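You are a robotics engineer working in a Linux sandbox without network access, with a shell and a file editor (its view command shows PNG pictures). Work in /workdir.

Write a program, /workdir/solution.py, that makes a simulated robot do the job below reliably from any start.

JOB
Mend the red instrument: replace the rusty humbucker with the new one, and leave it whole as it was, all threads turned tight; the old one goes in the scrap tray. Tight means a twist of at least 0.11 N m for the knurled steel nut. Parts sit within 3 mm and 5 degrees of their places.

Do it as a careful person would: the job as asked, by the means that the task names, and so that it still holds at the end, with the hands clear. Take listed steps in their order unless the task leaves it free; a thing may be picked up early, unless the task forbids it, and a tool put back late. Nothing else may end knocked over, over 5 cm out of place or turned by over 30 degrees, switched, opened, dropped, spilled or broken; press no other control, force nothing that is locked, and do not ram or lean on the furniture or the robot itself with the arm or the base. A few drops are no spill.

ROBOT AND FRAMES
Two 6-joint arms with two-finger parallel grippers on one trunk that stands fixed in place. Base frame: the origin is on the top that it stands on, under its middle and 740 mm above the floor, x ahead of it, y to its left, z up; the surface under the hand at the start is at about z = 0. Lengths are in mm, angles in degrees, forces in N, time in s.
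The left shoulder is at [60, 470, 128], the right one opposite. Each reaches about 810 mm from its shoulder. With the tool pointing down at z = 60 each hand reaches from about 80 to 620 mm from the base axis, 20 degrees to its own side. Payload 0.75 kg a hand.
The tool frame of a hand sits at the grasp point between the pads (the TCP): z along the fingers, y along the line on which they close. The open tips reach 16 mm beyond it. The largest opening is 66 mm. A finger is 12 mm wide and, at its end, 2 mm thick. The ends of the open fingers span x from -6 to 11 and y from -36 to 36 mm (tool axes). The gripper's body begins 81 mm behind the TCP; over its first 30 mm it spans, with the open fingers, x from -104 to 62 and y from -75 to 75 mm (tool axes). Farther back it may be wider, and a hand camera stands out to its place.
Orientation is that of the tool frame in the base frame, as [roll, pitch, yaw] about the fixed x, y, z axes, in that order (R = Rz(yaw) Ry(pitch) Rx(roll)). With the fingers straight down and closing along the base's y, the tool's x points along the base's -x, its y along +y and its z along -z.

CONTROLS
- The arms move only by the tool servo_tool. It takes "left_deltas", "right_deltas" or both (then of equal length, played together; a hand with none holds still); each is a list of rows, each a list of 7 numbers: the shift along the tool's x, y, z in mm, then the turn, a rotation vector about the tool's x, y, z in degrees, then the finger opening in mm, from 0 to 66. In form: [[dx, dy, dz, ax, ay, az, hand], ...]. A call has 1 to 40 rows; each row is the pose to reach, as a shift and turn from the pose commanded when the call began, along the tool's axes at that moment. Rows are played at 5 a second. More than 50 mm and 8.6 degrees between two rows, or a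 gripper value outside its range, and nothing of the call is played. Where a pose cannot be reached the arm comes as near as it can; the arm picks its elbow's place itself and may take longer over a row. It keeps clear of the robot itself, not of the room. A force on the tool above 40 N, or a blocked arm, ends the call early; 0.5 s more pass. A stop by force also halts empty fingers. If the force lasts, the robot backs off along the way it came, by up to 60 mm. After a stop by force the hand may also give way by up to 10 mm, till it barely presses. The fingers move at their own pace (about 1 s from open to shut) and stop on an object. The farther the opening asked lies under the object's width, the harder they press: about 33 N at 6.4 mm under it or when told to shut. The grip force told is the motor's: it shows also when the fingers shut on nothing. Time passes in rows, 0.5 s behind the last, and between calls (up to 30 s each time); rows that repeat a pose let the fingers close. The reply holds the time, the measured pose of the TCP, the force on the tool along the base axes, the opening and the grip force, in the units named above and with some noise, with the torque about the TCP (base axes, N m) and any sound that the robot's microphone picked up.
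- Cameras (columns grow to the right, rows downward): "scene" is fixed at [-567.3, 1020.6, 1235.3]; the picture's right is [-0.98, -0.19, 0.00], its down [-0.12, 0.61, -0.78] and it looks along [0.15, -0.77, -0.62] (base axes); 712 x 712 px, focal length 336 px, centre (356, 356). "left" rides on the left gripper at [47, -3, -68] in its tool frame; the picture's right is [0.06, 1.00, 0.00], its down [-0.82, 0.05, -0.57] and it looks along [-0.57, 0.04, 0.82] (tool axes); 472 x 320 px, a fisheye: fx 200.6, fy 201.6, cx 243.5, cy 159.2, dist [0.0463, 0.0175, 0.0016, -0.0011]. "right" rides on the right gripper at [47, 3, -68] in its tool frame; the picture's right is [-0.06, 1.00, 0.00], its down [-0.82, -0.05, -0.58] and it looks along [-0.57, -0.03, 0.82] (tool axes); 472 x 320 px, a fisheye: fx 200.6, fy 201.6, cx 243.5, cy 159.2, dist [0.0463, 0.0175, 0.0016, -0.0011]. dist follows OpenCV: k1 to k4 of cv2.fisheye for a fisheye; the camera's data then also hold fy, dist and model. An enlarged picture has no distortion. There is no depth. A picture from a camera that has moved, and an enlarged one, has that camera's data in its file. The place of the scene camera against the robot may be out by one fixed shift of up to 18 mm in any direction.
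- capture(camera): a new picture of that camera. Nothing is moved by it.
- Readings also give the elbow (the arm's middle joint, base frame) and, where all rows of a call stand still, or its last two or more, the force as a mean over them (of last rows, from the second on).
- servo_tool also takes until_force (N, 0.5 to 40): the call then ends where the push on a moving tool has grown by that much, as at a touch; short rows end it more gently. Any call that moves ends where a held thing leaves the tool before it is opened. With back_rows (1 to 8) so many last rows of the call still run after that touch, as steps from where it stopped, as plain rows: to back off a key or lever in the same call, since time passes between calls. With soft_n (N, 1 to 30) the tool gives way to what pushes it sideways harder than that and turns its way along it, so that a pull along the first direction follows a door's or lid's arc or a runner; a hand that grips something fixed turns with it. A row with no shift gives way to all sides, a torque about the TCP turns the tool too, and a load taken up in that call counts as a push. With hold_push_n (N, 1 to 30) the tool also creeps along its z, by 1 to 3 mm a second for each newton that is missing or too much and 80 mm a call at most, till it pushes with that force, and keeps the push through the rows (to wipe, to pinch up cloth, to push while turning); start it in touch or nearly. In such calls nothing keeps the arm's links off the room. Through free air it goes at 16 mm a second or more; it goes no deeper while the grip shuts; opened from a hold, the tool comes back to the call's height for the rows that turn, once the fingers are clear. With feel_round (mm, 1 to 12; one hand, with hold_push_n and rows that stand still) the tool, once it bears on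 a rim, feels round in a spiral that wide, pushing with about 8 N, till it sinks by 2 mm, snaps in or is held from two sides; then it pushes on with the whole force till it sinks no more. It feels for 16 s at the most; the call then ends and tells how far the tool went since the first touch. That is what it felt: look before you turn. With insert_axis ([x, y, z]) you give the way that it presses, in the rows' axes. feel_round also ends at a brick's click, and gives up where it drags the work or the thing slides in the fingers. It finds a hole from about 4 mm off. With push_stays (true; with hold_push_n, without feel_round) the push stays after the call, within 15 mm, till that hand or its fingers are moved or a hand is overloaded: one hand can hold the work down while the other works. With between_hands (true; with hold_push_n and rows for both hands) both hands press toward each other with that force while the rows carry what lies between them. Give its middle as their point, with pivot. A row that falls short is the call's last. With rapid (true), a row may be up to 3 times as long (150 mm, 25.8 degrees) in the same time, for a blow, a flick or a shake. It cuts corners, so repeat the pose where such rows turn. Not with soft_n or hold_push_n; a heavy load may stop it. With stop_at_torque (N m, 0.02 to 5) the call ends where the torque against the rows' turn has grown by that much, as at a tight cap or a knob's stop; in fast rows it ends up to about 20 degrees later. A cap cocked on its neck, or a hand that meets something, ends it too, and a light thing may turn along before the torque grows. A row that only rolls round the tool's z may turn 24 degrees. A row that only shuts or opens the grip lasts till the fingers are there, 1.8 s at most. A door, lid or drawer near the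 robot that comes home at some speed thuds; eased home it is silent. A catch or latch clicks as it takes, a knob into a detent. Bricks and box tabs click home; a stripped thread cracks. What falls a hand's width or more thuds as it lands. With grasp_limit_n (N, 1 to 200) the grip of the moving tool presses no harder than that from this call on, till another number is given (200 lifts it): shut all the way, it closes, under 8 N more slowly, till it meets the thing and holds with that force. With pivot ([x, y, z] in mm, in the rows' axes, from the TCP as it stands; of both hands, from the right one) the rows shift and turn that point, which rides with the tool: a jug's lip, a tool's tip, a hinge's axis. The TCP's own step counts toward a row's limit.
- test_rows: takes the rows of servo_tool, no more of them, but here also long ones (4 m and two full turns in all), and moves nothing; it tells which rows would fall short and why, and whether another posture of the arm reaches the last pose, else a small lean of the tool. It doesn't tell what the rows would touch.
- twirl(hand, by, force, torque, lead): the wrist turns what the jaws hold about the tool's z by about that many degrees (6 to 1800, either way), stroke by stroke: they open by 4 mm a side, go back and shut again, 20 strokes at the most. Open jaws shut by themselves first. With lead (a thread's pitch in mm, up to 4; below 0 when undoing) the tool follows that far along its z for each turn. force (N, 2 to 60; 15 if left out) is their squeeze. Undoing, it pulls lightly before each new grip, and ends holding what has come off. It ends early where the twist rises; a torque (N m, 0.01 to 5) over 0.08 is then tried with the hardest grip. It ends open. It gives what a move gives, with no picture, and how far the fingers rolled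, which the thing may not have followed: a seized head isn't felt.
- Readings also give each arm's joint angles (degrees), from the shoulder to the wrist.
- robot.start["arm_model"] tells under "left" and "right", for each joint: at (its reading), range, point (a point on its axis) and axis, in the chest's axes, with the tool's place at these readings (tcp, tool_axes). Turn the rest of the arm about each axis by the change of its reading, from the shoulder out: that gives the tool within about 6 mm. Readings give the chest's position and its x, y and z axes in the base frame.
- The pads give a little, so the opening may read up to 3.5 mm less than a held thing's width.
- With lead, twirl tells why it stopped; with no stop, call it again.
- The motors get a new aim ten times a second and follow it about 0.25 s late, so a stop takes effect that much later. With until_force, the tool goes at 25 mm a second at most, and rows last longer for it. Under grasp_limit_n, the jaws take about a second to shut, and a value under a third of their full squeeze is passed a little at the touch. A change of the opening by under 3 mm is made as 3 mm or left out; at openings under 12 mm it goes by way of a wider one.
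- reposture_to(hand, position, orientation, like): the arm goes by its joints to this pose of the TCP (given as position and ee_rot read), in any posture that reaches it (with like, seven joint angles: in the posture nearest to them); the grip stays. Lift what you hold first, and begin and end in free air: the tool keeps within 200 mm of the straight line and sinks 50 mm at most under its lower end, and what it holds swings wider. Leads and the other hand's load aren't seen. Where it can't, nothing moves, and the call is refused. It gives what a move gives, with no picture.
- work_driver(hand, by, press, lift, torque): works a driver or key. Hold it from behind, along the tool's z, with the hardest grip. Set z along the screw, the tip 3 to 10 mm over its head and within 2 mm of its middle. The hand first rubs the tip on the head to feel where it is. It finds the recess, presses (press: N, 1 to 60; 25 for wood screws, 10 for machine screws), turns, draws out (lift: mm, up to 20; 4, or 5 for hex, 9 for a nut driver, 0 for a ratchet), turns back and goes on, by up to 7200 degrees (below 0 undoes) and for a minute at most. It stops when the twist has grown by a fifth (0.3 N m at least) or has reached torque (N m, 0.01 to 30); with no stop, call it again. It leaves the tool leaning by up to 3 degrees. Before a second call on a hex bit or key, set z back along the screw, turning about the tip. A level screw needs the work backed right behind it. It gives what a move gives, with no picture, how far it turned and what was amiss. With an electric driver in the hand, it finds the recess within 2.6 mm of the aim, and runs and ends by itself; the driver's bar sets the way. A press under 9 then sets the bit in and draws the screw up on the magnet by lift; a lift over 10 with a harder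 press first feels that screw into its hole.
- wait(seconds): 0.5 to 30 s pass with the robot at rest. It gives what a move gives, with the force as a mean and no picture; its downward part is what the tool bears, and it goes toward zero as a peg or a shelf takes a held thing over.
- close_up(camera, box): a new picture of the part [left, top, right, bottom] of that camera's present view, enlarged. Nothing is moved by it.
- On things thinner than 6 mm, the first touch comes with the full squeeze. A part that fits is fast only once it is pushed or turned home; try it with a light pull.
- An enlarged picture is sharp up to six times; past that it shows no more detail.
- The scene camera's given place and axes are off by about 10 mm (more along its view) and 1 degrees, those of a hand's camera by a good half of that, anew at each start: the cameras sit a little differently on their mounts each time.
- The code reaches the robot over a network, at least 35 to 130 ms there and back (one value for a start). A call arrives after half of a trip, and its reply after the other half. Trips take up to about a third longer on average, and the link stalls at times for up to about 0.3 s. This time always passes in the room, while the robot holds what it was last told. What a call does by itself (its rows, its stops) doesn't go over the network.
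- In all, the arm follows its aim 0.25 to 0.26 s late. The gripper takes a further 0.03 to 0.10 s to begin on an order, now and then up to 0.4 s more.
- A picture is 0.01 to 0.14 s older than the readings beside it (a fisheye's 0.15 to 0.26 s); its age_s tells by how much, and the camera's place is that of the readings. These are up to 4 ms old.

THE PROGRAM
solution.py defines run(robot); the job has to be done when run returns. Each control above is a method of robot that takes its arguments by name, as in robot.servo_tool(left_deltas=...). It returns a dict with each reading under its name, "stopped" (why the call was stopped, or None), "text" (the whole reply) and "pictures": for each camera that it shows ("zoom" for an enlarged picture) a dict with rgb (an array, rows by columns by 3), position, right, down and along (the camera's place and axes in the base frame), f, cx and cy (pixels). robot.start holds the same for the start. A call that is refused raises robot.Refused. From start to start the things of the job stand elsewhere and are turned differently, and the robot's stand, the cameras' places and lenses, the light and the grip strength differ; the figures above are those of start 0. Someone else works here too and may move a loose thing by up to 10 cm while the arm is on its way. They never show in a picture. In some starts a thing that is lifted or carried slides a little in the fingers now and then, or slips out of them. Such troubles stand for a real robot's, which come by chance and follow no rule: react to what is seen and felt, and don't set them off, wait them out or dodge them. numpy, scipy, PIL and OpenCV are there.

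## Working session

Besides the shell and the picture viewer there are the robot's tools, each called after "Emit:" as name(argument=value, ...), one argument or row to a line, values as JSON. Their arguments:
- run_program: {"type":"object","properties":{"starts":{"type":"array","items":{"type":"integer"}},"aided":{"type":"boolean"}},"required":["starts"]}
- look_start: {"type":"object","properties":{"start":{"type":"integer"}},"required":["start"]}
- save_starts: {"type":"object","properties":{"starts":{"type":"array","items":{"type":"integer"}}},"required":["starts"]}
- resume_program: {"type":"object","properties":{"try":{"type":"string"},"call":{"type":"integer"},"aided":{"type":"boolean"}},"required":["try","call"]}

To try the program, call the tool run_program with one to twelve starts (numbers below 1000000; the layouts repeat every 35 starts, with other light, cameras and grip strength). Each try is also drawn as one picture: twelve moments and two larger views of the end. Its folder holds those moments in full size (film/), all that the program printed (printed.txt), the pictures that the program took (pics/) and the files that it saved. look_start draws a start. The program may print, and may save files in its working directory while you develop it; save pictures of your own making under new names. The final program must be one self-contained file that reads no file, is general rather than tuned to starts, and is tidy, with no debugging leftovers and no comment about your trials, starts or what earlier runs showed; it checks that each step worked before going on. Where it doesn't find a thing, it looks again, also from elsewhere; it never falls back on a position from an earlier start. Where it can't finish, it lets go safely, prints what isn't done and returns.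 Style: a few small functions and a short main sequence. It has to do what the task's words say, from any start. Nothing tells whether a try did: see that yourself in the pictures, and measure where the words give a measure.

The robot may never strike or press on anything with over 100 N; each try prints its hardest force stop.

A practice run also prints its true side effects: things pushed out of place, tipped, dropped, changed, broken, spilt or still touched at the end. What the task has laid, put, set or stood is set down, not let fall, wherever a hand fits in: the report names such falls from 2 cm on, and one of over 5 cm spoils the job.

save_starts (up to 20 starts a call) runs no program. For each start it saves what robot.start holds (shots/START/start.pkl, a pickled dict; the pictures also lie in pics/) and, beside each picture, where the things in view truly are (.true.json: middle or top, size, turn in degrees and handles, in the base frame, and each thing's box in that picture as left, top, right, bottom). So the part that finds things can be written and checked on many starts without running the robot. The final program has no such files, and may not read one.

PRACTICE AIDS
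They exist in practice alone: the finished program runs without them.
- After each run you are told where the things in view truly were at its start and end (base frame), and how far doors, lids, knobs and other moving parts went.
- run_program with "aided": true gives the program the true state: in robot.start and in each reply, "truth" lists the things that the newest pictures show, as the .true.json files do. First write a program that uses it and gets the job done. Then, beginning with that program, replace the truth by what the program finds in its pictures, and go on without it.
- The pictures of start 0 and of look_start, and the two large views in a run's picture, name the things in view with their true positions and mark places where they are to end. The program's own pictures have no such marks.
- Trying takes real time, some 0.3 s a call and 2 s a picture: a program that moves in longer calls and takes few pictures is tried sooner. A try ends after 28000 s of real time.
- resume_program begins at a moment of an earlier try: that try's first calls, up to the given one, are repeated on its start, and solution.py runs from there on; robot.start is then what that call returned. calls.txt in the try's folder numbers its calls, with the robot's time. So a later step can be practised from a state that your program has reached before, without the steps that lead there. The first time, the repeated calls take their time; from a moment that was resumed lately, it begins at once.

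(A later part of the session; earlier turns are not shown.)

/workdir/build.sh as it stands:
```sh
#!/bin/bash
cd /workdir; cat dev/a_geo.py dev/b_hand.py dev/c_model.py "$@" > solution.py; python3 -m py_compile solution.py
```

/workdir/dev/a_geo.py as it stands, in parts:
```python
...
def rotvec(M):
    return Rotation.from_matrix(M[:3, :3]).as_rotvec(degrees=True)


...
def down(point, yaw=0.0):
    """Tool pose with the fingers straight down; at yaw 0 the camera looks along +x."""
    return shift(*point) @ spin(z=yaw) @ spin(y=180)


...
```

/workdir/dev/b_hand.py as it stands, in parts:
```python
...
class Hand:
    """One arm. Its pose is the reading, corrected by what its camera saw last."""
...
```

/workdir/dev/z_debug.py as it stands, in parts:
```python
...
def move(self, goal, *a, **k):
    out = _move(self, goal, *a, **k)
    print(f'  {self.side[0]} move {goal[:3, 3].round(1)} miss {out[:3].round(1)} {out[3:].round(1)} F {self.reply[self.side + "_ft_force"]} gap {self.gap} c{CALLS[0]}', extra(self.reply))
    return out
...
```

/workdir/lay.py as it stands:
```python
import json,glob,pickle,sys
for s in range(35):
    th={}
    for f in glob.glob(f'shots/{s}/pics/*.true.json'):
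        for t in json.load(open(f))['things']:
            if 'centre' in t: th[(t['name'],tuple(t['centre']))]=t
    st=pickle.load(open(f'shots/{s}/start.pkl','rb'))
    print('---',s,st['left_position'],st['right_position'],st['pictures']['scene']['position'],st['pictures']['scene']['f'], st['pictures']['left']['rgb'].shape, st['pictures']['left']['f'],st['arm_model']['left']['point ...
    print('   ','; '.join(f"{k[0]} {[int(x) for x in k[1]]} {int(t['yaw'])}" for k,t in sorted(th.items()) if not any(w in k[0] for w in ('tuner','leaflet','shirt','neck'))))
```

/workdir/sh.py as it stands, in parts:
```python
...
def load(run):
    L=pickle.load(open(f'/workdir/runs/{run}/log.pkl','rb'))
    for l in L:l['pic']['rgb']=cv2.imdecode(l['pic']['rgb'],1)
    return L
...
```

```bash
cd /workdir && cut -c1-260 runs/014_start3/printed.txt | sed -n 1,80p
```

```text
== setup call 0
  r move [ 300. -300.  250.] miss [-0.5 -0.2 -0.4] [-0.2  0.3 -0. ] F [4.1, 3.6, 3.5] gap 66.0 c1 
  l move [230. 150. 200.] miss [ 1.3  0.3 -0.1] [ 0.3  0.1 -0.2] F [3.3, -5.5, 2.1] gap 66.0 c2 
   fit fingers_model #[0, 1] share 1.00 d [-1.9  -2.07 -4.68] [-0.08 -0.09  0.41]
True [ 1.92  2.04  4.68  0.08  0.09 -0.41]
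   fit fingers_model #[2, 3] share 0.98 d [ 5.72  4.45 -3.22] [ 0.38 -0.73  0.09]
True [-5.68 -4.42  3.32 -0.38  0.73 -0.09]
  l move [335.  10. 165.] miss [0.6 0.7 2.5] [-0.2 -0.2 -0.1] F [-6.7, 10.2, -4.0] gap 66.0 c11 
   fit plate_model #[4] share 0.98 d [ 1.68 -4.42 -0.37] [ 1.93 -3.82 -2.51]
== knob0 call 12
  l move [277.  65. 116.] miss [1.4 1.1 2.2] [ 0.  -0.3  0.2] F [4.4, -8.3, 0.3] gap 36.0 c13 
   fit plate_model #[5] share 0.98 d [0.89 0.67 0.45] [-0.16  0.07 -1.51]
  l move [277.  65. 102.] miss [-0.1 -0.9  0.9] [0.1 0.1 0.1] F [0.8, -1.5, 2.7] gap 36.0 c15 
   fit plate_model #[6] share 0.97 d [-0.2  -0.17 -0.1 ] [-0.05  0.04 -0.19]
  l move [277.  65.  82.] miss [-0.6 -0.2  0.6] [0.  0.1 0.2] F [0.4, -1.4, 2.9] gap 36.0 c18 
  l move [277.  65.  82.] miss [-0.5 -0.9  1.8] [-0.4 -0.1 -0.1] F [-1.6, 1.2, 1.3] gap 36.0 c19 
  l move [277.  65.  82.] miss [-0.5  0.2  1.3] [-0.1 -0.1  0.1] F [0.0, -1.3, -1.7] gap 36.0 c20 
  l move [277.  65. 116.] miss [-0.2 -0.9  3.2] [-0.3 -0.3  0.2] F [0.3, -0.6, -4.1] gap 20.1 c22 heard: pop
  l move [140. 130. 116.] miss [-15.    6.5   0.2] [0.1 0.3 0.3] F [0.7, -7.5, -0.6] gap 20.1 c24 left hand out of reach, approached as far as the arm can: row 6 (row 6: the arm would meet the robot's body; short by 16.0 mm and 0.0 degrees)
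  l move [140. 130.  36.] miss [-15.    6.4 -79.8] [0.1 0.3 0.3] F [0.6, -6.5, 0.3] gap 20.1 c25 left hand out of reach, approached as far as the arm can: row 1 (row 1: the arm would meet the robot's body; short by 22.0 mm and 0.0 degrees)
  l move [140. 130.  36.] miss [-15.    6.3 -79.8] [0.1 0.3 0.3] F [1.2, -5.9, 0.0] gap 20.1 c26 left hand out of reach, approached as far as the arm can: row 1 (row 1: the arm would meet the robot's body; short by 26.0 mm and 0.0 degrees)
  l move [140. 130.  36.] miss [-15.    6.2 -79.8] [0.1 0.3 0.3] F [1.9, -5.6, -0.7] gap 20.1 c27 left hand out of reach, approached as far as the arm can: row 1 (row 1: the arm would meet the robot's body; short by 26.0 mm and 0.0 degrees)
  l move [140. 130.  36.] miss [-14.9   6.1 -79.8] [0.1 0.3 0.3] F [1.1, -5.8, -0.9] gap 20.1 c28 left hand out of reach, approached as far as the arm can: row 1 (row 1: the arm would meet the robot's body; short by 26.0 mm and 0.0 degrees)
  l move [140. 130.  36.] miss [-14.9   6.  -79.8] [0.1 0.3 0.3] F [0.5, -5.7, 0.5] gap 20.1 c29 left hand out of reach, approached as far as the arm can: row 1 (row 1: the arm would meet the robot's body; short by 26.0 mm and 0.0 degrees)
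  l move [140. 130.  36.] miss [-14.7   6.1 -79.9] [0.1 0.3 0.3] F [1.6, -6.1, -1.2] gap 20.1 c30 left hand out of reach, approached as far as the arm can: row 1 (row 1: the arm would meet the robot's body; short by 25.0 mm and 0.0 degrees)
  l move [140. 130.  36.] miss [-14.7   6.1 -80. ] [0.1 0.3 0.3] F [1.2, -5.0, 0.1] gap 20.1 c31 left hand out of reach, approached as far as the arm can: row 1 (row 1: the arm would meet the robot's body; short by 25.0 mm and 0.0 degrees)
  l move [140. 130.  36.] miss [-14.7   6.  -80. ] [0.2 0.4 0.3] F [1.8, -5.2, 0.0] gap 20.1 c32 left hand out of reach, approached as far as the arm can: row 1 (row 1: the arm would meet the robot's body; short by 26.0 mm and 0.0 degrees)
  l move [140. 130.  28.] miss [-14.7   6.  -88. ] [0.2 0.4 0.3] F [1.0, -5.6, -0.6] gap 20.1 c33 left hand out of reach, approached as far as the arm can: row 1 (row 1: the arm would meet the robot's body; short by 4.0 mm and 0.0 degrees)
  l move [140. 130.  26.] miss [-14.7   5.9 -90. ] [0.2 0.4 0.3] F [1.0, -3.9, -0.3] gap 20.1 c34 
  l move [140. 130.  24.] miss [-14.8   6.4 -91.7] [0.4 0.4 0.1] F [1.0, -4.8, 0.9] gap 20.1 c35 
  l move [140. 130.  22.] miss [-15.    6.8 -92.8] [0.6 0.5 0.1] F [0.6, -3.9, 1.0] gap 20.1 c36 
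  l move [140. 130.  20.] miss [-14.9   6.4 -93. ] [0.7 0.5 0.1] F [0.4, -3.8, 0.9] gap 20.1 c37 
  l move [140. 130.  18.] miss [-14.9   6.4 -94.4] [0.8 0.5 0.1] F [0.5, -3.0, 1.7] gap 20.1 c38 
  l move [140. 130.  16.] miss [-14.9   6.4 -95.3] [1.  0.6 0.1] F [0.6, -2.5, 1.4] gap 20.1 c39 
  l move [140. 130.  14.] miss [-14.9   6.8 -96.6] [1.1 0.6 0.2] F [0.1, -2.3, 2.0] gap 20.1 c40 
  l move [140. 130.  12.] miss [-14.7   6.4 -96.8] [1.2 0.7 0.1] F [0.5, -0.9, 2.4] gap 20.1 c41 
  l move [140. 130.  10.] miss [-14.8   6.7 -97.5] [1.3 0.7 0.1] F [1.1, -0.5, 2.8] gap 20.1 c42 
  l move [140. 130.  46.] miss [-14.2   4.6 -61. ] [0.8 0.5 0. ] F [0.1, 1.9, -1.3] gap 32.0 c45 left hand out of reach, approached as far as the arm can: row 1 (row 1: the arm would meet the robot's body; short by 12.0 mm and 0.0 degrees)
  l move [140. 130. 116.] miss [-14.2   4.6   8.9] [0.8 0.5 0. ] F [-0.9, 1.9, -0.3] gap 32.0 c47 left hand out of reach, approached as far as the arm can: row 1 (row 1: the arm would meet the robot's body; short by 26.0 mm and 1.0 degrees)
== knob1 call 47
  l move [270.  15. 116.] miss [-4.   1.7  9.7] [-0.9 -0.3  0.3] F [-3.8, 8.0, -1.3] gap 36.0 c48 
   fit plate_model #[11] share 0.89 d [-0.38 -1.09  0.52] [ 0.15 -0.07  0.46]
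  l move [270.  15. 102.] miss [-2.5  3.1  3.3] [-0.3 -0.2  0.2] F [2.5, -5.4, 2.2] gap 36.0 c50 
  l move [270.  15. 102.] miss [-1.1  0.2  8. ] [-0.8 -0.5  0.3] F [3.7, -9.7, 0.2] gap 36.0 c51 
  l move [270.  15. 102.] miss [-0.3  0.2  4.4] [-0.5 -0.1 -0.1] F [3.9, -9.1, -0.3] gap 36.0 c52 
  l move [270.  15. 102.] miss [-0.3  0.1  4.2] [-0.5 -0.1  0.2] F [2.5, -6.7, -1.6] gap 36.0 c53 
  l move [270.  15. 102.] miss [-0.3  0.1  3.9] [-0.5  0.  -0.1] F [2.2, -5.4, -1.4] gap 36.0 c54 
  l move [270.  15. 102.] miss [-2.1 -0.2  0.7] [ 0.  -0.  -0.2] F [5.3, -10.0, -0.1] gap 36.0 c55 
  l move [270.  15. 102.] miss [-0.9 -1.7  0.9] [-0.3 -0.3 -0. ] F [3.0, -4.7, -1.4] gap 36.0 c56 
  l move [270.  15. 102.] miss [-0.9  0.4 -1.4] [ 0.   0.1 -0. ] F [1.4, -2.7, -1.9] gap 36.0 c57 
   fit plate_model #[12] share 0.87 d [-0.02  0.17 -0.35] [-0.16 -0.22 -0.01]
  l move [270.  15.  82.] miss [-0.2  0.8 -2.7] [-0. -0. -0.] F [1.0, -1.2, 2.5] gap 36.0 c60 
  l move [270.  15.  82.] miss [-0.1  0.5 -0.9] [-0.  -0.   0.1] F [0.8, 0.0, 3.0] gap 36.0 c61 
  l move [270.  15. 116.] miss [0.2 0.3 0.6] [-0.5  0.2 -0.2] F [0.4, -0.4, -4.3] gap 19.7 c63 heard: pop
  l move [140. 170. 116.] miss [-9.2 12.6 -4.2] [0.7 0.4 0.1] F [1.0, -6.0, 0.7] gap 19.7 c65 left hand out of reach, approached as far as the arm can: row 7 (row 7: the arm would meet the robot's body; short by 16.0 mm and 0.0 degrees)
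  l move [140. 170.  36.] miss [ -8.2  10.7 -77.9] [ 0.9  0.4 -0. ] F [1.9, -4.0, 0.4] gap 19.7 c66 left hand out of reach, approached as far as the arm can: row 1 (row 1: the arm would meet the robot's body; short by 17.0 mm and 0.0 degrees)
  l move [140. 170.  36.] miss [ -7.4  10.2 -74.5] [ 1.2  0.5 -0. ] F [0.6, -4.1, 1.0] gap 19.7 c67 left hand out of reach, approached as far as the arm can: row 1 (row 1: the arm would meet the robot's body; short by 20.0 mm and 0.0 degrees)
  l move [140. 170.  36.] miss [ -7.    9.9 -71.5] [ 1.4  0.5 -0. ] F [-0.1, -2.0, 1.7] gap 19.7 c68 left hand out of reach, approached as far as the arm can: row 1 (row 1: the arm would meet the robot's body; short by 19.0 mm and 0.0 degrees)
  l move [140. 170.  36.] miss [ -7.   10.3 -71.4] [ 1.6  0.6 -0.1] F [0.1, -1.6, 1.8] gap 19.7 c69 left hand out of reach, approached as far as the arm can: row 1 (row 1: the arm would meet the robot's body; short by 22.0 mm and 0.0 degrees)
  l move [140. 170.  36.] miss [ -7.   10.  -70.6] [ 1.5  0.6 -0. ] F [0.9, -3.4, 2.0] gap 19.7 c70 left hand out of reach, approached as far as the arm can: row 1 (row 1: the arm would meet the robot's body; short by 23.0 mm and 0.0 degrees)
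  l move [140. 170.  36.] miss [ -7.    9.9 -70.4] [ 1.5  0.6 -0. ] F [0.3, -1.3, 1.3] gap 19.7 c71 left hand out of reach, approached as far as the arm can: row 1 (row 1: the arm would meet the robot's body; short by 22.0 mm and 0.0 degrees)
  l move [140. 170.  36.] miss [ -7.    9.8 -70.3] [ 1.5  0.6 -0. ] F [0.1, -0.9, 2.6] gap 19.7 c72 left hand out of reach, approached as far as the arm can: row 1 (row 1: the arm would meet the robot's body; short by 22.0 mm and 0.0 degrees)
  l move [140. 170.  36.] miss [ -7.    9.7 -70.2] [ 1.5  0.6 -0. ] F [0.5, -0.5, 0.8] gap 19.7 c73 left hand out of reach, approached as far as the arm can: row 1 (row 1: the arm would meet the robot's body; short by 23.0 mm and 0.0 degrees)
  l move [140. 170.  28.] miss [ -6.6   9.6 -75.7] [ 1.6  0.5 -0. ] F [0.8, -0.8, 1.7] gap 19.7 c74 left hand out of reach, approached as far as the arm can: row 3 (row 3: the arm would meet the robot's body; short by 7.0 mm and 0.0 degrees)
  l move [140. 170.  26.] miss [ -6.4   9.6 -75.8] [ 1.6  0.5 -0. ] F [-0.6, -0.7, 3.3] gap 19.7 c75 
  l move [140. 170.  24.] miss [ -6.5   9.7 -74.8] [1.6 0.5 0.1] F [0.3, -1.3, 1.7] gap 19.7 c76 
  l move [140. 170.  22.] miss [ -6.7  10.1 -74.8] [1.6 0.5 0.1] F [-0.4, -0.3, 2.7] gap 19.7 c77 
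  l move [140. 170.  20.] miss [ -6.5  10.4 -74.9] [1.6 0.5 0.1] F [0.6, -1.1, 3.0] gap 19.7 c78 
  l move [140. 170.  18.] miss [ -6.6  10.5 -75.8] [1.6 0.4 0.1] F [-0.3, -1.1, 2.3] gap 19.7 c79 
  l move [140. 170.  16.] miss [ -6.8  10.9 -75.6] [1.6 0.4 0.1] F [-0.2, -0.7, 2.7] gap 19.7 c80 
  l move [140. 170.  14.] miss [ -6.7  10.8 -75.6] [1.6 0.4 0.1] F [0.8, -1.3, 2.5] gap 19.7 c81 
  l move [140. 170.  12.] miss [ -6.6  10.5 -74.7] [1.6 0.4 0.1] F [0.0, -1.1, 2.5] gap 19.7 c82 
  l move [140. 170.  10.] miss [ -6.6  11.  -74.9] [1.6 0.4 0.1] F [0.3, -0.4, 3.4] gap 19.7 c83 
Traceback (most recent call last):
  File "solution.py", line 581, in run
    step(job, *args)
```

View /workdir/runs/014_start3/film.png

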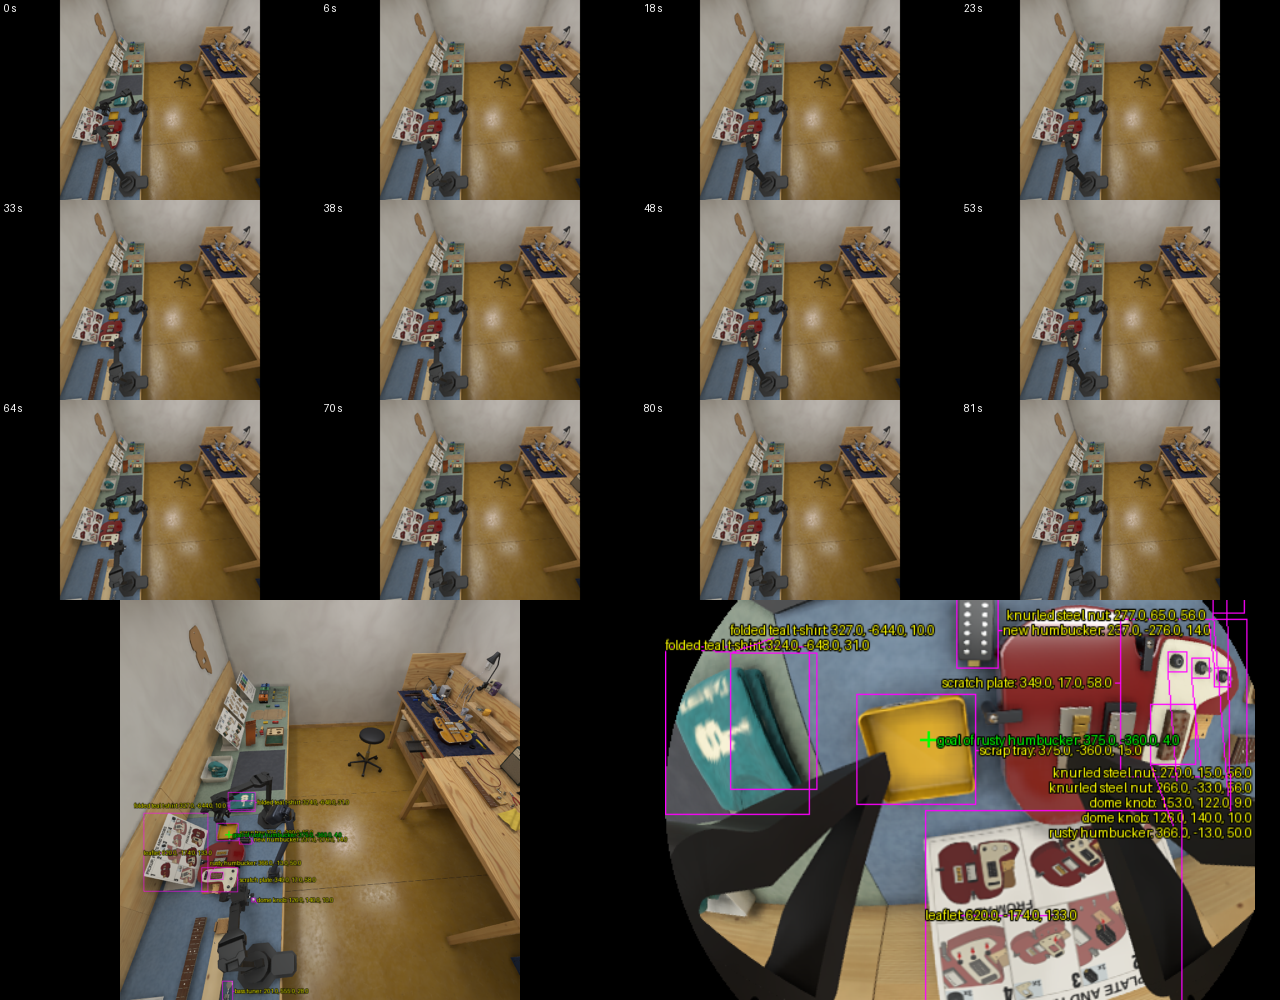

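```bash
cd /workdir && cat > dev/t4.py <<'EOF'
def run(robot):
    import pickle
    out = {}
    for side, s in (('left', 1), ('right', -1)):
        H = Hand(robot, side)
        H.move(down((300, s * 250, 200)))
        first = True
        for yaw in (0, 90, -90, 180):
            print(side, 'yaw', yaw)
            for x in (240, 200, 170, 140, 110, 80, 50):
                line = ''
                for y in (0, 60, 120, 180, 240, 300):
                    rows = []
                    for g in (down((x, s * y, 110), yaw), down((x, s * y, 25), yaw)):
                        M = inv(H.read) @ g
                        rows.append([*M[:3, 3], *rotvec(M), 60])
                    r = robot.test_rows(**{side + '_deltas': np.array(rows).tolist()})
                    out[side, yaw, x, y] = r['text']
                    if first: print({k: v for k, v in r.items() if k != 'pictures'}); first = False
                    line += ' B' if 'body' in r['text'] else ' s' if 'short' in r['text'] else ' .'
                print(x, line)
        break
    pickle.dump(out, open('out.pkl', 'wb'))
EOF
./build.sh dev/t4.py; python3 lay.py | cut -c1-220
```

```text
--- 0 [396.0, 470.5, 235.8] [412.8, -404.9, 242.0] [-567.3 1020.6 1235.3] 336.4 (320, 472, 3) 200.6 [60.0, 470.0, 0.0] [60.0, -470.0, 0.0] [0.1, 0.1, 128.0]
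    dome knob [277, 65, 71] -90; knurled steel nut [277, 65, 56] -90; new humbucker [169, -265, 14] 145; rusty humbucker [366, -13, 50] -90; scrap tray [319, -349, 15] -81; scratch plate [349, 17, 58] -90
--- 1 [286.8, 28.9, 239.6] [336.7, -247.3, 276.5] [-1706.9   665.2   693. ] 348.2 (320, 472, 3) 200.6 [60.0, 470.0, 0.0] [60.0, -470.0, 0.0] [0.3, -0.0, 128.0]
    dome knob [270, 15, 71] -90; dome knob [277, 65, 71] -90; knurled steel nut [266, -33, 56] -90; knurled steel nut [270, 15, 56] -90; knurled steel nut [277, 65, 56] -90; new humbucker [253, -275, 14] 87; rusty humbuc
--- 2 [397.0, 469.6, 304.8] [345.9, -361.0, 311.4] [-1990.5 -2604.   1171.6] 752.3 (320, 472, 3) 200.6 [60.0, 470.0, 0.0] [60.0, -470.0, 0.0] [0.1, 0.0, 127.9]
    dome knob [270, 15, 71] -90; dome knob [277, 65, 71] -90; knurled steel nut [266, -33, 56] -90; knurled steel nut [270, 15, 56] -90; knurled steel nut [277, 65, 56] -90; new humbucker [267, -391, 14] -76; rusty humbu
--- 3 [287.1, 21.9, 239.4] [339.1, -243.5, 265.6] [-247.5  505.8 1408.6] 370.8 (320, 472, 3) 200.6 [60.0, 470.0, 0.0] [60.0, -470.0, 0.0] [-0.1, 0.1, 128.1]
    dome knob [270, 15, 71] -90; dome knob [277, 65, 71] -90; knurled steel nut [266, -33, 56] -90; knurled steel nut [270, 15, 56] -90; knurled steel nut [277, 65, 56] -90; new humbucker [237, -276, 14] 84; rusty humbuc
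--- 4 [300.5, 470.2, 311.7] [309.0, -282.0, 316.0] [-289.2  862.6 1306.9] 369.2 (320, 472, 3) 200.6 [60.0, 470.0, 0.0] [60.0, -470.0, 0.0] [-0.0, -0.1, 128.0]
    dome knob [270, 15, 71] -90; dome knob [277, 65, 71] -90; knurled steel nut [266, -33, 56] -90; knurled steel nut [270, 15, 56] -90; knurled steel nut [277, 65, 56] -90; new humbucker [174, -270, 14] -154; rusty humb
--- 5 [348.9, 48.8, 239.7] [378.9, -386.7, 293.1] [-1464.7   356.2  1483.4] 359.7 (320, 472, 3) 200.6 [60.0, 470.0, 0.0] [60.0, -470.0, 0.0] [-0.0, 0.0, 127.8]
    dome knob [270, 15, 71] -90; dome knob [277, 65, 71] -90; knurled steel nut [266, -33, 56] -90; new humbucker [272, -349, 14] -124; rusty humbucker [366, -13, 50] -90; scrap tray [410, -416, 15] -94; scratch plate [3
--- 6 [397.0, 470.7, 294.6] [321.1, -267.4, 300.5] [-1444.5   882.4  1217.3] 324.3 (320, 472, 3) 200.6 [60.0, 470.0, 0.0] [60.0, -470.0, 0.0] [-0.1, 0.1, 127.9]
    dome knob [270, 15, 71] -90; dome knob [277, 65, 71] -90; knurled steel nut [266, -33, 56] -90; knurled steel nut [270, 15, 56] -90; knurled steel nut [277, 65, 56] -90; new humbucker [273, -289, 14] 98; rusty humbuc
--- 7 [286.1, 32.6, 240.2] [357.3, -388.7, 295.9] [-1754.3    86.1  1492.4] 364.4 (320, 472, 3) 200.6 [60.0, 470.0, 0.0] [60.0, -470.0, 0.0] [-0.2, 0.1, 127.8]
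    dome knob [270, 15, 71] -90; dome knob [277, 65, 71] -90; knurled steel nut [266, -33, 56] -90; knurled steel nut [270, 15, 56] -90; knurled steel nut [277, 65, 56] -90; new humbucker [124, -293, 14] 105; rusty humbu
--- 8 [286.2, 36.5, 273.9] [350.1, -371.3, 264.1] [-1239.3   869.4  1561.3] 423.9 (320, 472, 3) 200.6 [60.0, 470.0, 0.0] [60.0, -470.0, 0.0] [0.1, -0.1, 128.0]
    dome knob [270, 15, 71] -90; dome knob [277, 65, 71] -90; knurled steel nut [266, -33, 56] -90; knurled steel nut [270, 15, 56] -90; knurled steel nut [277, 65, 56] -90; new humbucker [78, -312, 14] -51; rusty humbuc
--- 9 [396.9, 469.8, 284.9] [386.9, -399.6, 289.8] [-740.8  984.8 1324.5] 327.3 (320, 472, 3) 200.6 [60.0, 470.0, 0.0] [60.0, -470.0, 0.0] [-0.1, -0.1, 128.0]
    dome knob [270, 15, 71] -90; dome knob [277, 65, 71] -90; knurled steel nut [266, -33, 56] -90; knurled steel nut [270, 15, 56] -90; knurled steel nut [277, 65, 56] -90; new humbucker [193, -332, 14] -2; rusty humbuc
--- 10 [285.3, 42.1, 277.5] [316.3, -273.7, 306.5] [-742.6  928.5 1557.2] 433.4 (320, 472, 3) 200.6 [60.0, 470.0, 0.0] [60.0, -470.0, 0.0] [-0.1, -0.2, 128.0]
    dome knob [270, 15, 71] -90; dome knob [277, 65, 71] -90; knurled steel nut [266, -33, 56] -90; knurled steel nut [270, 15, 56] -90; knurled steel nut [277, 65, 56] -90; new humbucker [190, -351, 14] -70; rusty humbu
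--- 11 [396.5, 469.6, 269.4] [303.4, -356.6, 275.1] [-355.6  795.7 1499.8] 382.9 (320, 472, 3) 200.6 [60.0, 470.0, 0.0] [60.0, -470.0, 0.0] [0.1, -0.1, 128.0]
    dome knob [270, 15, 71] -90; knurled steel nut [266, -33, 56] -90; knurled steel nut [270, 15, 56] -90; new humbucker [215, -429, 14] 29; rusty humbucker [366, -13, 50] -90; scrap tray [500, -393, 15] -92; scratch pl
--- 12 [288.7, 13.4, 239.7] [348.1, -306.4, 271.0] [ -691.8 -2606.2  1260. ] 399.7 (320, 472, 3) 200.6 [60.0, 470.0, 0.0] [60.0, -470.0, 0.0] [-0.2, 0.1, 128.0]
    dome knob [270, 15, 71] -90; dome knob [277, 65, 71] -90; knurled steel nut [266, -33, 56] -90; knurled steel nut [270, 15, 56] -90; knurled steel nut [277, 65, 56] -90; new humbucker [214, -368, 14] -77; rusty humbu
--- 13 [287.4, 24.7, 239.5] [370.6, -310.3, 278.4] [-1436.8   856.7   692.3] 329.5 (320, 472, 3) 200.6 [60.0, 470.0, 0.0] [60.0, -470.0, 0.0] [0.0, 0.1, 128.2]
    dome knob [270, 15, 71] -90; dome knob [277, 65, 71] -90; knurled steel nut [266, -33, 56] -90; knurled steel nut [270, 15, 56] -90; knurled steel nut [277, 65, 56] -90; new humbucker [294, -349, 14] 15; rusty humbuc
--- 14 [287.6, 20.0, 239.7] [380.9, -272.7, 241.1] [-168.4  479.3 1397. ] 377.5 (320, 472, 3) 200.6 [60.0, 470.0, 0.0] [60.0, -470.0, 0.0] [0.1, -0.0, 128.1]
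    dome knob [270, 15, 71] -90; dome knob [277, 65, 71] -90; knurled steel nut [266, -33, 56] -90; knurled steel nut [270, 15, 56] -90; knurled steel nut [277, 65, 56] -90; new humbucker [197, -245, 14] -88; rusty humbu
--- 15 [287.6, 24.2, 240.2] [282.3, -212.7, 288.8] [-1648.8 -2658.5  1449. ] 669.7 (320, 472, 3) 200.6 [60.0, 470.0, 0.0] [60.0, -470.0, 0.0] [0.1, -0.1, 128.0]
    dome knob [270, 15, 71] -90; dome knob [277, 65, 71] -90; knurled steel nut [266, -33, 56] -90; knurled steel nut [270, 15, 56] -90; knurled steel nut [277, 65, 56] -90; new humbucker [86, -244, 14] -84; rusty humbuc
--- 16 [287.4, 16.7, 239.6] [285.4, -306.4, 334.7] [-927.6  810.2  964.7] 334.5 (320, 472, 3) 200.6 [60.0, 470.0, 0.0] [60.0, -470.0, 0.0] [0.1, 0.1, 128.1]
    dome knob [270, 15, 71] -90; dome knob [277, 65, 71] -90; knurled steel nut [266, -33, 56] -90; knurled steel nut [270, 15, 56] -90; knurled steel nut [277, 65, 56] -90; new humbucker [286, -292, 14] -54; rusty humbu
--- 17 [287.1, 25.5, 239.8] [319.2, -269.9, 242.1] [-536.4  579.3 1481.4] 356.1 (320, 472, 3) 200.6 [60.0, 470.0, 0.0] [60.0, -470.0, 0.0] [-0.1, -0.0, 128.1]
    dome knob [270, 15, 71] -90; dome knob [277, 65, 71] -90; knurled steel nut [266, -33, 56] -90; knurled steel nut [270, 15, 56] -90; knurled steel nut [277, 65, 56] -90; new humbucker [150, -329, 14] -108; rusty humb
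--- 18 [283.1, 55.1, 271.5] [274.0, -223.0, 322.2] [-1443.4   593.5  1132.7] 342.5 (320, 472, 3) 200.6 [60.0, 470.0, 0.0] [60.0, -470.0, 0.0] [-0.0, 0.1, 128.1]
    dome knob [270, 15, 71] -90; dome knob [277, 65, 71] -90; knurled steel nut [266, -33, 56] -90; knurled steel nut [270, 15, 56] -90; knurled steel nut [277, 65, 56] -90; new humbucker [61, -158, 14] 154; rusty humbuc
--- 19 [348.7, 53.2, 240.1] [407.1, -372.6, 242.2] [-1086.3   948.5  1482.8] 439.0 (320, 472, 3) 200.6 [60.0, 470.0, 0.0] [60.0, -470.0, 0.0] [0.2, -0.1, 128.0]
    dome knob [270, 15, 71] -90; dome knob [277, 65, 71] -90; knurled steel nut [266, -33, 56] -90; new humbucker [193, -292, 14] -137; rusty humbucker [366, -13, 50] -90; scrap tray [410, -386, 15] -97; scratch plate [3
--- 20 [350.1, 42.8, 239.3] [307.9, -283.0, 337.7] [-546.2  571.2 1540.3] 357.5 (320, 472, 3) 200.6 [60.0, 470.0, 0.0] [60.0, -470.0, 0.0] [-0.1, 0.2, 128.2]
    dome knob [270, 15, 71] -90; dome knob [277, 65, 71] -90; knurled steel nut [266, -33, 56] -90; knurled steel nut [270, 15, 56] -90; knurled steel nut [277, 65, 56] -90; new humbucker [122, -244, 14] 13; rusty humbuc
--- 21 [300.2, 469.7, 312.5] [277.0, -219.9, 317.4] [-482.9  956.4 1189.8] 336.5 (320, 472, 3) 200.6 [60.0, 470.0, 0.0] [60.0, -470.0, 0.0] [0.1, -0.0, 128.2]
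    dome knob [270, 15, 71] -90; dome knob [277, 65, 71] -90; knurled steel nut [266, -33, 56] -90; knurled steel nut [277, 65, 56] -90; new humbucker [256, -347, 14] -135; rusty humbucker [366, -13, 50] -90; scrap tray 
--- 22 [286.0, 32.5, 239.9] [337.6, -244.5, 241.8] [-1398.7 -2386.6  1324.4] 470.6 (320, 472, 3) 200.6 [60.0, 470.0, 0.0] [60.0, -470.0, 0.0] [0.1, -0.0, 128.3]
    dome knob [270, 15, 71] -90; dome knob [277, 65, 71] -90; knurled steel nut [266, -33, 56] -90; knurled steel nut [270, 15, 56] -90; knurled steel nut [277, 65, 56] -90; new humbucker [160, -305, 14] -173; rusty humb
--- 23 [347.8, 58.6, 239.7] [308.9, -280.9, 310.8] [-267.6  491.7 1534.9] 392.0 (320, 472, 3) 200.6 [60.0, 470.0, 0.0] [60.0, -470.0, 0.0] [-0.2, -0.0, 128.0]
    dome knob [270, 15, 71] -90; dome knob [277, 65, 71] -90; knurled steel nut [266, -33, 56] -90; knurled steel nut [270, 15, 56] -90; knurled steel nut [277, 65, 56] -90; new humbucker [178, -193, 14] -15; rusty humbu
--- 24 [396.3, 469.7, 258.4] [351.9, -274.0, 263.6] [-512.1  870.8 1456.6] 356.9 (320, 472, 3) 200.6 [60.0, 470.0, 0.0] [60.0, -470.0, 0.0] [0.1, 0.1, 128.2]
    dome knob [270, 15, 71] -90; dome knob [277, 65, 71] -90; knurled steel nut [266, -33, 56] -90; knurled steel nut [270, 15, 56] -90; knurled steel nut [277, 65, 56] -90; new humbucker [165, -306, 14] -22; rusty humbu
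--- 25 [288.3, 6.9, 241.2] [358.9, -362.7, 295.1] [-1335.3  1068.3  1112.5] 427.5 (320, 472, 3) 200.6 [60.0, 470.0, 0.0] [60.0, -470.0, 0.0] [0.0, 0.1, 127.9]
    dome knob [270, 15, 71] -90; dome knob [277, 65, 71] -90; knurled steel nut [266, -33, 56] -90; knurled steel nut [270, 15, 56] -90; knurled steel nut [277, 65, 56] -90; new humbucker [277, -338, 14] -149; rusty humb
--- 26 [288.1, 13.8, 239.4] [318.2, -271.8, 267.3] [-631.2  767.4 1209.5] 323.7 (320, 472, 3) 200.6 [60.0, 470.0, 0.0] [60.0, -470.0, 0.0] [-0.1, -0.0, 128.0]
    dome knob [270, 15, 71] -90; dome knob [277, 65, 71] -90; knurled steel nut [266, -33, 56] -90; knurled steel nut [270, 15, 56] -90; knurled steel nut [277, 65, 56] -90; new humbucker [131, -137, 14] -168; rusty humb
--- 27 [279.5, 71.4, 278.2] [279.7, -216.1, 304.6] [-2023.3 -2474.   1417.1] 695.6 (320, 472, 3) 200.6 [60.0, 470.0, 0.0] [60.0, -470.0, 0.0] [0.1, -0.2, 128.0]
    dome knob [270, 15, 71] -90; dome knob [277, 65, 71] -90; knurled steel nut [266, -33, 56] -90; knurled steel nut [270, 15, 56] -90; knurled steel nut [277, 65, 56] -90; new humbucker [191, 10, 14] -4; rusty humbucke
--- 28 [288.4, 7.2, 239.1] [363.5, -297.3, 241.2] [-468.6  571.9 1501.5] 356.9 (320, 472, 3) 200.6 [60.0, 470.0, 0.0] [60.0, -470.0, 0.0] [-0.1, 0.0, 128.0]
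    dome knob [270, 15, 71] -90; dome knob [277, 65, 71] -90; knurled steel nut [266, -33, 56] -90; knurled steel nut [270, 15, 56] -90; knurled steel nut [277, 65, 56] -90; new humbucker [94, -134, 14] 3; rusty humbucke
--- 29 [288.8, 8.9, 239.7] [329.6, -256.7, 242.3] [-774.8  867.2  825.6] 328.1 (320, 472, 3) 200.6 [60.0, 470.0, 0.0] [60.0, -470.0, 0.0] [-0.0, 0.2, 127.8]
    dome knob [270, 15, 71] -90; dome knob [277, 65, 71] -90; knurled steel nut [266, -33, 56] -90; knurled steel nut [270, 15, 56] -90; knurled steel nut [277, 65, 56] -90; new humbucker [157, -212, 14] -102; rusty humb
--- 30 [348.1, 56.1, 239.8] [320.0, -313.4, 272.9] [-805.8  500.1 1491.5] 354.5 (320, 472, 3) 200.6 [60.0, 470.0, 0.0] [60.0, -470.0, 0.0] [-0.0, 0.0, 128.1]
    dome knob [270, 15, 71] -90; dome knob [277, 65, 71] -90; knurled steel nut [266, -33, 56] -90; knurled steel nut [270, 15, 56] -90; knurled steel nut [277, 65, 56] -90; new humbucker [202, -308, 14] 12; rusty humbuc
--- 31 [396.4, 470.0, 268.4] [389.2, -447.4, 273.7] [-431.6  980.2 1286.9] 352.7 (320, 472, 3) 200.6 [60.0, 470.0, 0.0] [60.0, -470.0, 0.0] [0.1, 0.1, 128.1]
    knurled steel nut [266, -83, 56] -90; new humbucker [137, -188, 14] 26; rusty humbucker [366, -63, 50] -90; scrap tray [287, -438, 15] 53; scratch plate [349, -33, 58] -90
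--- 32 [347.6, 59.0, 239.9] [319.1, -270.5, 299.4] [-344.5  601.4 1401.9] 363.6 (320, 472, 3) 200.6 [60.0, 470.0, 0.0] [60.0, -470.0, 0.0] [0.1, 0.1, 128.1]
    dome knob [270, 15, 71] -90; dome knob [277, 65, 71] -90; knurled steel nut [266, -33, 56] -90; knurled steel nut [270, 15, 56] -90; knurled steel nut [277, 65, 56] -90; new humbucker [168, -298, 14] -105; rusty humb
--- 33 [343.7, 76.9, 240.4] [284.5, -210.1, 284.3] [-909.4  939.2 1526.6] 444.0 (320, 472, 3) 200.6 [60.0, 470.0, 0.0] [60.0, -470.0, 0.0] [-0.1, -0.0, 128.2]
    dome knob [270, 15, 71] -90; dome knob [277, 65, 71] -90; knurled steel nut [266, -33, 56] -90; knurled steel nut [270, 15, 56] -90; knurled steel nut [277, 65, 56] -90; new humbucker [181, -46, 14] -38; rusty humbuc
--- 34 [287.3, 21.1, 240.0] [386.4, -381.4, 271.6] [-1741.7 -2145.6  1393. ] 467.8 (320, 472, 3) 200.6 [60.0, 470.0, 0.0] [60.0, -470.0, 0.0] [-0.0, 0.1, 127.8]
    dome knob [270, 15, 71] -90; dome knob [277, 65, 71] -90; knurled steel nut [266, -33, 56] -90; knurled steel nut [270, 15, 56] -90; knurled steel nut [277, 65, 56] -90; new humbucker [227, -301, 14] 134; rusty humbu
```

Emit:
run_program(
  starts=[3],
)

```text
start 3: the program ran to its end; ended at 18 s after 169 calls; force stops 0; side effects: none; picture: runs/015_start3/film.png
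truly, at the start (base frame, mm): new humbucker middle [237.0, -276.0, 14.0], turned 84.0 degrees; scratch plate middle [349.0, 17.0, 58.0], turned -90.0 degrees; knurled steel nut middle [277.0, 65.0, 56.0], turned -90.0 degrees; knurled steel nut middle [270.0, 15.0, 56.0], turned -90.0 degrees; knurled steel nut middle [266.0, -33.0, 56.0], turned -90.0 degrees; dome knob middle [277.0, 65.0, 71.0], turned -90.0 degrees; dome knob middle [270.0, 15.0, 71.0], turned -90.0 degrees; rusty humbucker middle [366.0, -13.0, 50.0], turned -90.0 degrees; scrap tray top [375.0, -360.0, 4.0], turned -89.0 degrees; scrap tray middle [375.0, -360.0, 15.0], turned -89.0 degrees; leaflet middle [620.0, -174.0, 133.0], turned -87.0 degrees; bass tuner middle [202.0, 325.0, 28.0], turned -92.0 degrees
truly, at the end (base frame, mm): new humbucker middle [237.0, -276.0, 14.0], turned 84.0 degrees; scratch plate middle [349.0, 17.0, 58.0], turned -90.0 degrees; knurled steel nut middle [277.0, 65.0, 56.0], turned -90.0 degrees; knurled steel nut middle [270.0, 15.0, 56.0], turned -90.0 degrees; knurled steel nut middle [266.0, -33.0, 56.0], turned -90.0 degrees; dome knob middle [277.0, 65.0, 71.0], turned -90.0 degrees; dome knob middle [270.0, 15.0, 71.0], turned -90.0 degrees; rusty humbucker middle [366.0, -13.0, 50.0], turned -90.0 degrees; scrap tray top [375.0, -360.0, 4.0], turned -89.0 degrees; bass tuner middle [202.0, 325.0, 28.0], turned -92.0 degrees; scrap tray middle [375.0, -360.0, 15.0], turned -89.0 degrees; bass tuner middle [204.0, 440.0, 28.0], turned -88.0 degrees; leaflet middle [620.0, -174.0, 133.0], turned -87.0 degrees; bass neck middle [415.0, 566.0, 13.0], turned -90.0 degrees; bass tuner middle [201.0, 555.0, 28.0], turned -94.0 degrees
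left yaw 0
{'stopped': None, 'text': 'every row is in reach', 'every row is in reach': ''}
240  . . . . . .
200  . . . . . .
170  B . . . . .
140  B B B . . .
110  B B B B B .
80  B B B B B B
50  B B B B B B
left yaw 90
240  . . . . . .
200  . . . . . .
170  B . . . . .
140  B B B . . .
110  B B B B B .
80  B B B B B B
50  B B B B B B
left yaw -90
240  . . . . . .
200  . . . . . .
170  B . . . . .
140  B B B . . .
110  B B B B B .
80  B B B B B B
50  B B B B B B
left yaw 180
240  . . . . . .
200  . . . . . .
170  B . . . . .
140  B B B . . .
110  B B B B B .
80  B B B B B B
50  B B B B B B
```

```bash
cd /workdir && python3 -c "
import pickle
o=pickle.load(open('runs/015_start3/out.pkl','rb'))
for k in [('left',0,170,0),('left',0,140,60),('left',0,110,240),('left',0,80,300),('left',0,50,120)]: print(k,o[k])
"
cat > dev/t4.py <<'EOF'
def run(robot):
    import pickle
    out = {}
    for side, s in (('right', -1),):
        H = Hand(robot, side)
        H.move(down((300, s * 250, 200)))
        for z in (110, 30):
            print(side, 'z', z)
            for x in (200, 170, 140, 110, 80, 50):
                line = ''
                for y in (0, 60, 120, 180, 240, 300):
                    M = inv(H.read) @ down((x, s * y, z), 0)
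                    r = robot.test_rows(**{side + '_deltas': np.array([[*M[:3, 3], *rotvec(M), 60]]).tolist()})
                    out[side, z, x, y] = r['text']
                    line += ' B' if 'body' in r['text'] else ' s' if 'short' in r['text'] else ' .'
                print(x, line)
    pickle.dump(out, open('out.pkl', 'wb'))
EOF
./build.sh dev/t4.py
```

```text
('left', 0, 170, 0) left hand would fall short: row 1, 2 (row 1: the arm would meet the robot's body; short by 3.0 mm and 0.0 degrees; no clear posture reaches the last pose from here; it does with the tool turned by [-15.0, 0.0, 0.0] degrees about the base axes)
('left', 0, 140, 60) left hand would fall short: row 1, 2 (row 1: the arm would meet the robot's body; short by 23.0 mm and 0.0 degrees; no clear posture reaches the last pose from here; it does with the tool turned by [-11.0, 11.0, 0.0] degrees about the base axes)
('left', 0, 110, 240) left hand would fall short: row 1, 2 (row 1: the arm would meet the robot's body; short by 7.0 mm and 0.0 degrees; no clear posture reaches the last pose from here; it does with the tool turned by [-15.0, 0.0, 0.0] degrees about the base axes)
('left', 0, 80, 300) left hand would fall short: row 1, 2 (row 1: the arm would meet the robot's body; short by 26.0 mm and 0.0 degrees; no clear posture reaches the last pose from here; it does with the tool turned by [0.0, 15.0, 0.0] degrees about the base axes)
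('left', 0, 50, 120) left hand would fall short: row 1, 2 (row 1: the arm would meet the robot's body; short by 100.0 mm and 0.0 degrees; no clear posture reaches the last pose from here; it does with the tool turned by [0.0, 30.0, -1.0] degrees about the base axes)
```

Emit:
run_program(
  starts=[0,18,28],
)

```text
start 0: the program ran to its end; ended at 12 s after 73 calls; force stops 0; side effects: none; picture: runs/016_start0/film.png
truly, at the start (base frame, mm): new humbucker middle [169.0, -265.0, 14.0], turned 145.0 degrees; scratch plate middle [349.0, 17.0, 58.0], turned -90.0 degrees; knurled steel nut middle [277.0, 65.0, 56.0], turned -90.0 degrees; dome knob middle [277.0, 65.0, 71.0], turned -90.0 degrees; rusty humbucker middle [366.0, -13.0, 50.0], turned -90.0 degrees; scrap tray top [319.0, -349.0, 4.0], turned -81.0 degrees; bass neck middle [415.0, 566.0, 13.0], turned -90.0 degrees; scrap tray middle [319.0, -349.0, 15.0], turned -81.0 degrees; bass tuner middle [204.0, 440.0, 28.0], turned -88.0 degrees; bass tuner middle [201.0, 555.0, 28.0], turned -94.0 degrees; bass tuner middle [202.0, 325.0, 28.0], turned -92.0 degrees; folded teal t-shirt middle [324.0, -648.0, 31.0], turned -89.0 degrees; folded teal t-shirt middle [327.0, -644.0, 10.0], turned -91.0 degrees; bass tuner middle [204.0, 670.0, 28.0], turned -87.0 degrees; leaflet middle [606.0, 757.0, 133.0], turned -90.0 degrees; leaflet middle [616.0, -102.0, 133.0], turned -93.0 degrees
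truly, at the end (base frame, mm): new humbucker middle [169.0, -265.0, 14.0], turned 145.0 degrees; scratch plate middle [349.0, 17.0, 58.0], turned -90.0 degrees; knurled steel nut middle [277.0, 65.0, 56.0], turned -90.0 degrees; knurled steel nut middle [270.0, 15.0, 56.0], turned -90.0 degrees; knurled steel nut middle [266.0, -33.0, 56.0], turned -90.0 degrees; dome knob middle [277.0, 65.0, 71.0], turned -90.0 degrees; dome knob middle [270.0, 15.0, 71.0], turned -90.0 degrees; rusty humbucker middle [366.0, -13.0, 50.0], turned -90.0 degrees; scrap tray top [319.0, -349.0, 4.0], turned -81.0 degrees; scrap tray middle [319.0, -349.0, 15.0], turned -81.0 degrees; bass neck middle [415.0, 566.0, 13.0], turned -90.0 degrees; bass tuner middle [204.0, 440.0, 28.0], turned -88.0 degrees; bass tuner middle [201.0, 555.0, 28.0], turned -94.0 degrees; bass tuner middle [202.0, 325.0, 28.0], turned -92.0 degrees; leaflet middle [616.0, -102.0, 133.0], turned -93.0 degrees; bass tuner middle [204.0, 670.0, 28.0], turned -87.0 degrees
right z 110
200  . . . . . .
170  . . . . . .
140  B B B . . .
110  B B B B B .
80  B B B B B B
50  B B B B B B
right z 30
200  . . . . . .
170  . . . . . .
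140  B B . . . .
110  B B B B B .
80  B B B B B B
50  B B B B B B

start 18: the program ran to its end; ended at 6 s after 73 calls; force stops 0; side effects: none; picture: runs/016_start18/film.png
truly, at the start (base frame, mm): new humbucker middle [61.0, -158.0, 14.0], turned 154.0 degrees; scratch plate middle [349.0, 17.0, 58.0], turned -90.0 degrees; knurled steel nut middle [277.0, 65.0, 56.0], turned -90.0 degrees; knurled steel nut middle [270.0, 15.0, 56.0], turned -90.0 degrees; knurled steel nut middle [266.0, -33.0, 56.0], turned -90.0 degrees; dome knob middle [277.0, 65.0, 71.0], turned -90.0 degrees; dome knob middle [270.0, 15.0, 71.0], turned -90.0 degrees; rusty humbucker middle [366.0, -13.0, 50.0], turned -90.0 degrees; scrap tray top [320.0, -390.0, 4.0], turned 10.0 degrees; scrap tray middle [320.0, -390.0, 15.0], turned 10.0 degrees; bass tuner middle [202.0, 325.0, 28.0], turned -92.0 degrees; leaflet middle [600.0, -168.0, 133.0], turned -91.0 degrees
truly, at the end (base frame, mm): new humbucker middle [61.0, -158.0, 14.0], turned 154.0 degrees; scratch plate middle [349.0, 17.0, 58.0], turned -90.0 degrees; knurled steel nut middle [277.0, 65.0, 56.0], turned -90.0 degrees; knurled steel nut middle [270.0, 15.0, 56.0], turned -90.0 degrees; knurled steel nut middle [266.0, -33.0, 56.0], turned -90.0 degrees; dome knob middle [277.0, 65.0, 71.0], turned -90.0 degrees; dome knob middle [270.0, 15.0, 71.0], turned -90.0 degrees; rusty humbucker middle [366.0, -13.0, 50.0], turned -90.0 degrees; scrap tray top [320.0, -390.0, 4.0], turned 10.0 degrees; scrap tray middle [320.0, -390.0, 15.0], turned 10.0 degrees; leaflet middle [600.0, -168.0, 133.0], turned -91.0 degrees; bass tuner middle [202.0, 325.0, 28.0], turned -92.0 degrees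; folded teal t-shirt middle [324.0, -648.0, 31.0], turned -89.0 degrees; folded teal t-shirt middle [327.0, -644.0, 10.0], turned -91.0 degrees
right z 110
200  . . . . . .
170  . . . . . .
140  B B . . . .
110  B B B B B .
80  B B B B B B
50  B B B B B B
right z 30
200  . . . . . .
170  . . . . . .
140  B B . . . .
110  B B B B B .
80  B B B B B B
50  B B B B B B

start 28: the program ran to its end; ended at 7 s after 73 calls; force stops 0; side effects: none; picture: runs/016_start28/film.png
truly, at the start (base frame, mm): new humbucker middle [94.0, -134.0, 14.0], turned 3.0 degrees; scratch plate middle [349.0, 17.0, 58.0], turned -90.0 degrees; knurled steel nut middle [277.0, 65.0, 56.0], turned -90.0 degrees; knurled steel nut middle [270.0, 15.0, 56.0], turned -90.0 degrees; knurled steel nut middle [266.0, -33.0, 56.0], turned -90.0 degrees; dome knob middle [277.0, 65.0, 71.0], turned -90.0 degrees; dome knob middle [270.0, 15.0, 71.0], turned -90.0 degrees; rusty humbucker middle [366.0, -13.0, 50.0], turned -90.0 degrees; scrap tray top [297.0, -423.0, 4.0], turned -90.0 degrees; scrap tray middle [297.0, -423.0, 15.0], turned -90.0 degrees; leaflet middle [627.0, -79.0, 133.0], turned -91.0 degrees; bass tuner middle [202.0, 325.0, 28.0], turned -92.0 degrees; folded teal t-shirt middle [324.0, -648.0, 31.0], turned -89.0 degrees; folded teal t-shirt middle [327.0, -644.0, 10.0], turned -91.0 degrees
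truly, at the end (base frame, mm): new humbucker middle [94.0, -134.0, 14.0], turned 3.0 degrees; scratch plate middle [349.0, 17.0, 58.0], turned -90.0 degrees; knurled steel nut middle [277.0, 65.0, 56.0], turned -90.0 degrees; knurled steel nut middle [270.0, 15.0, 56.0], turned -90.0 degrees; knurled steel nut middle [266.0, -33.0, 56.0], turned -90.0 degrees; dome knob middle [277.0, 65.0, 71.0], turned -90.0 degrees; dome knob middle [270.0, 15.0, 71.0], turned -90.0 degrees; rusty humbucker middle [366.0, -13.0, 50.0], turned -90.0 degrees; scrap tray top [297.0, -423.0, 4.0], turned -90.0 degrees; scrap tray middle [297.0, -423.0, 15.0], turned -90.0 degrees; leaflet middle [627.0, -79.0, 133.0], turned -91.0 degrees; bass tuner middle [202.0, 325.0, 28.0], turned -92.0 degrees; folded teal t-shirt middle [324.0, -648.0, 31.0], turned -89.0 degrees; folded teal t-shirt middle [327.0, -644.0, 10.0], turned -91.0 degrees
right z 110
200  s . . . . .
170  B . . . . .
140  B B B . . .
110  B B B B B .
80  B B B B B B
50  B B B B B B
right z 30
200  . . . . . .
170  B . . . . .
140  B B B . . .
110  B B B B B .
80  B B B B B B
50  B B B B B B
```

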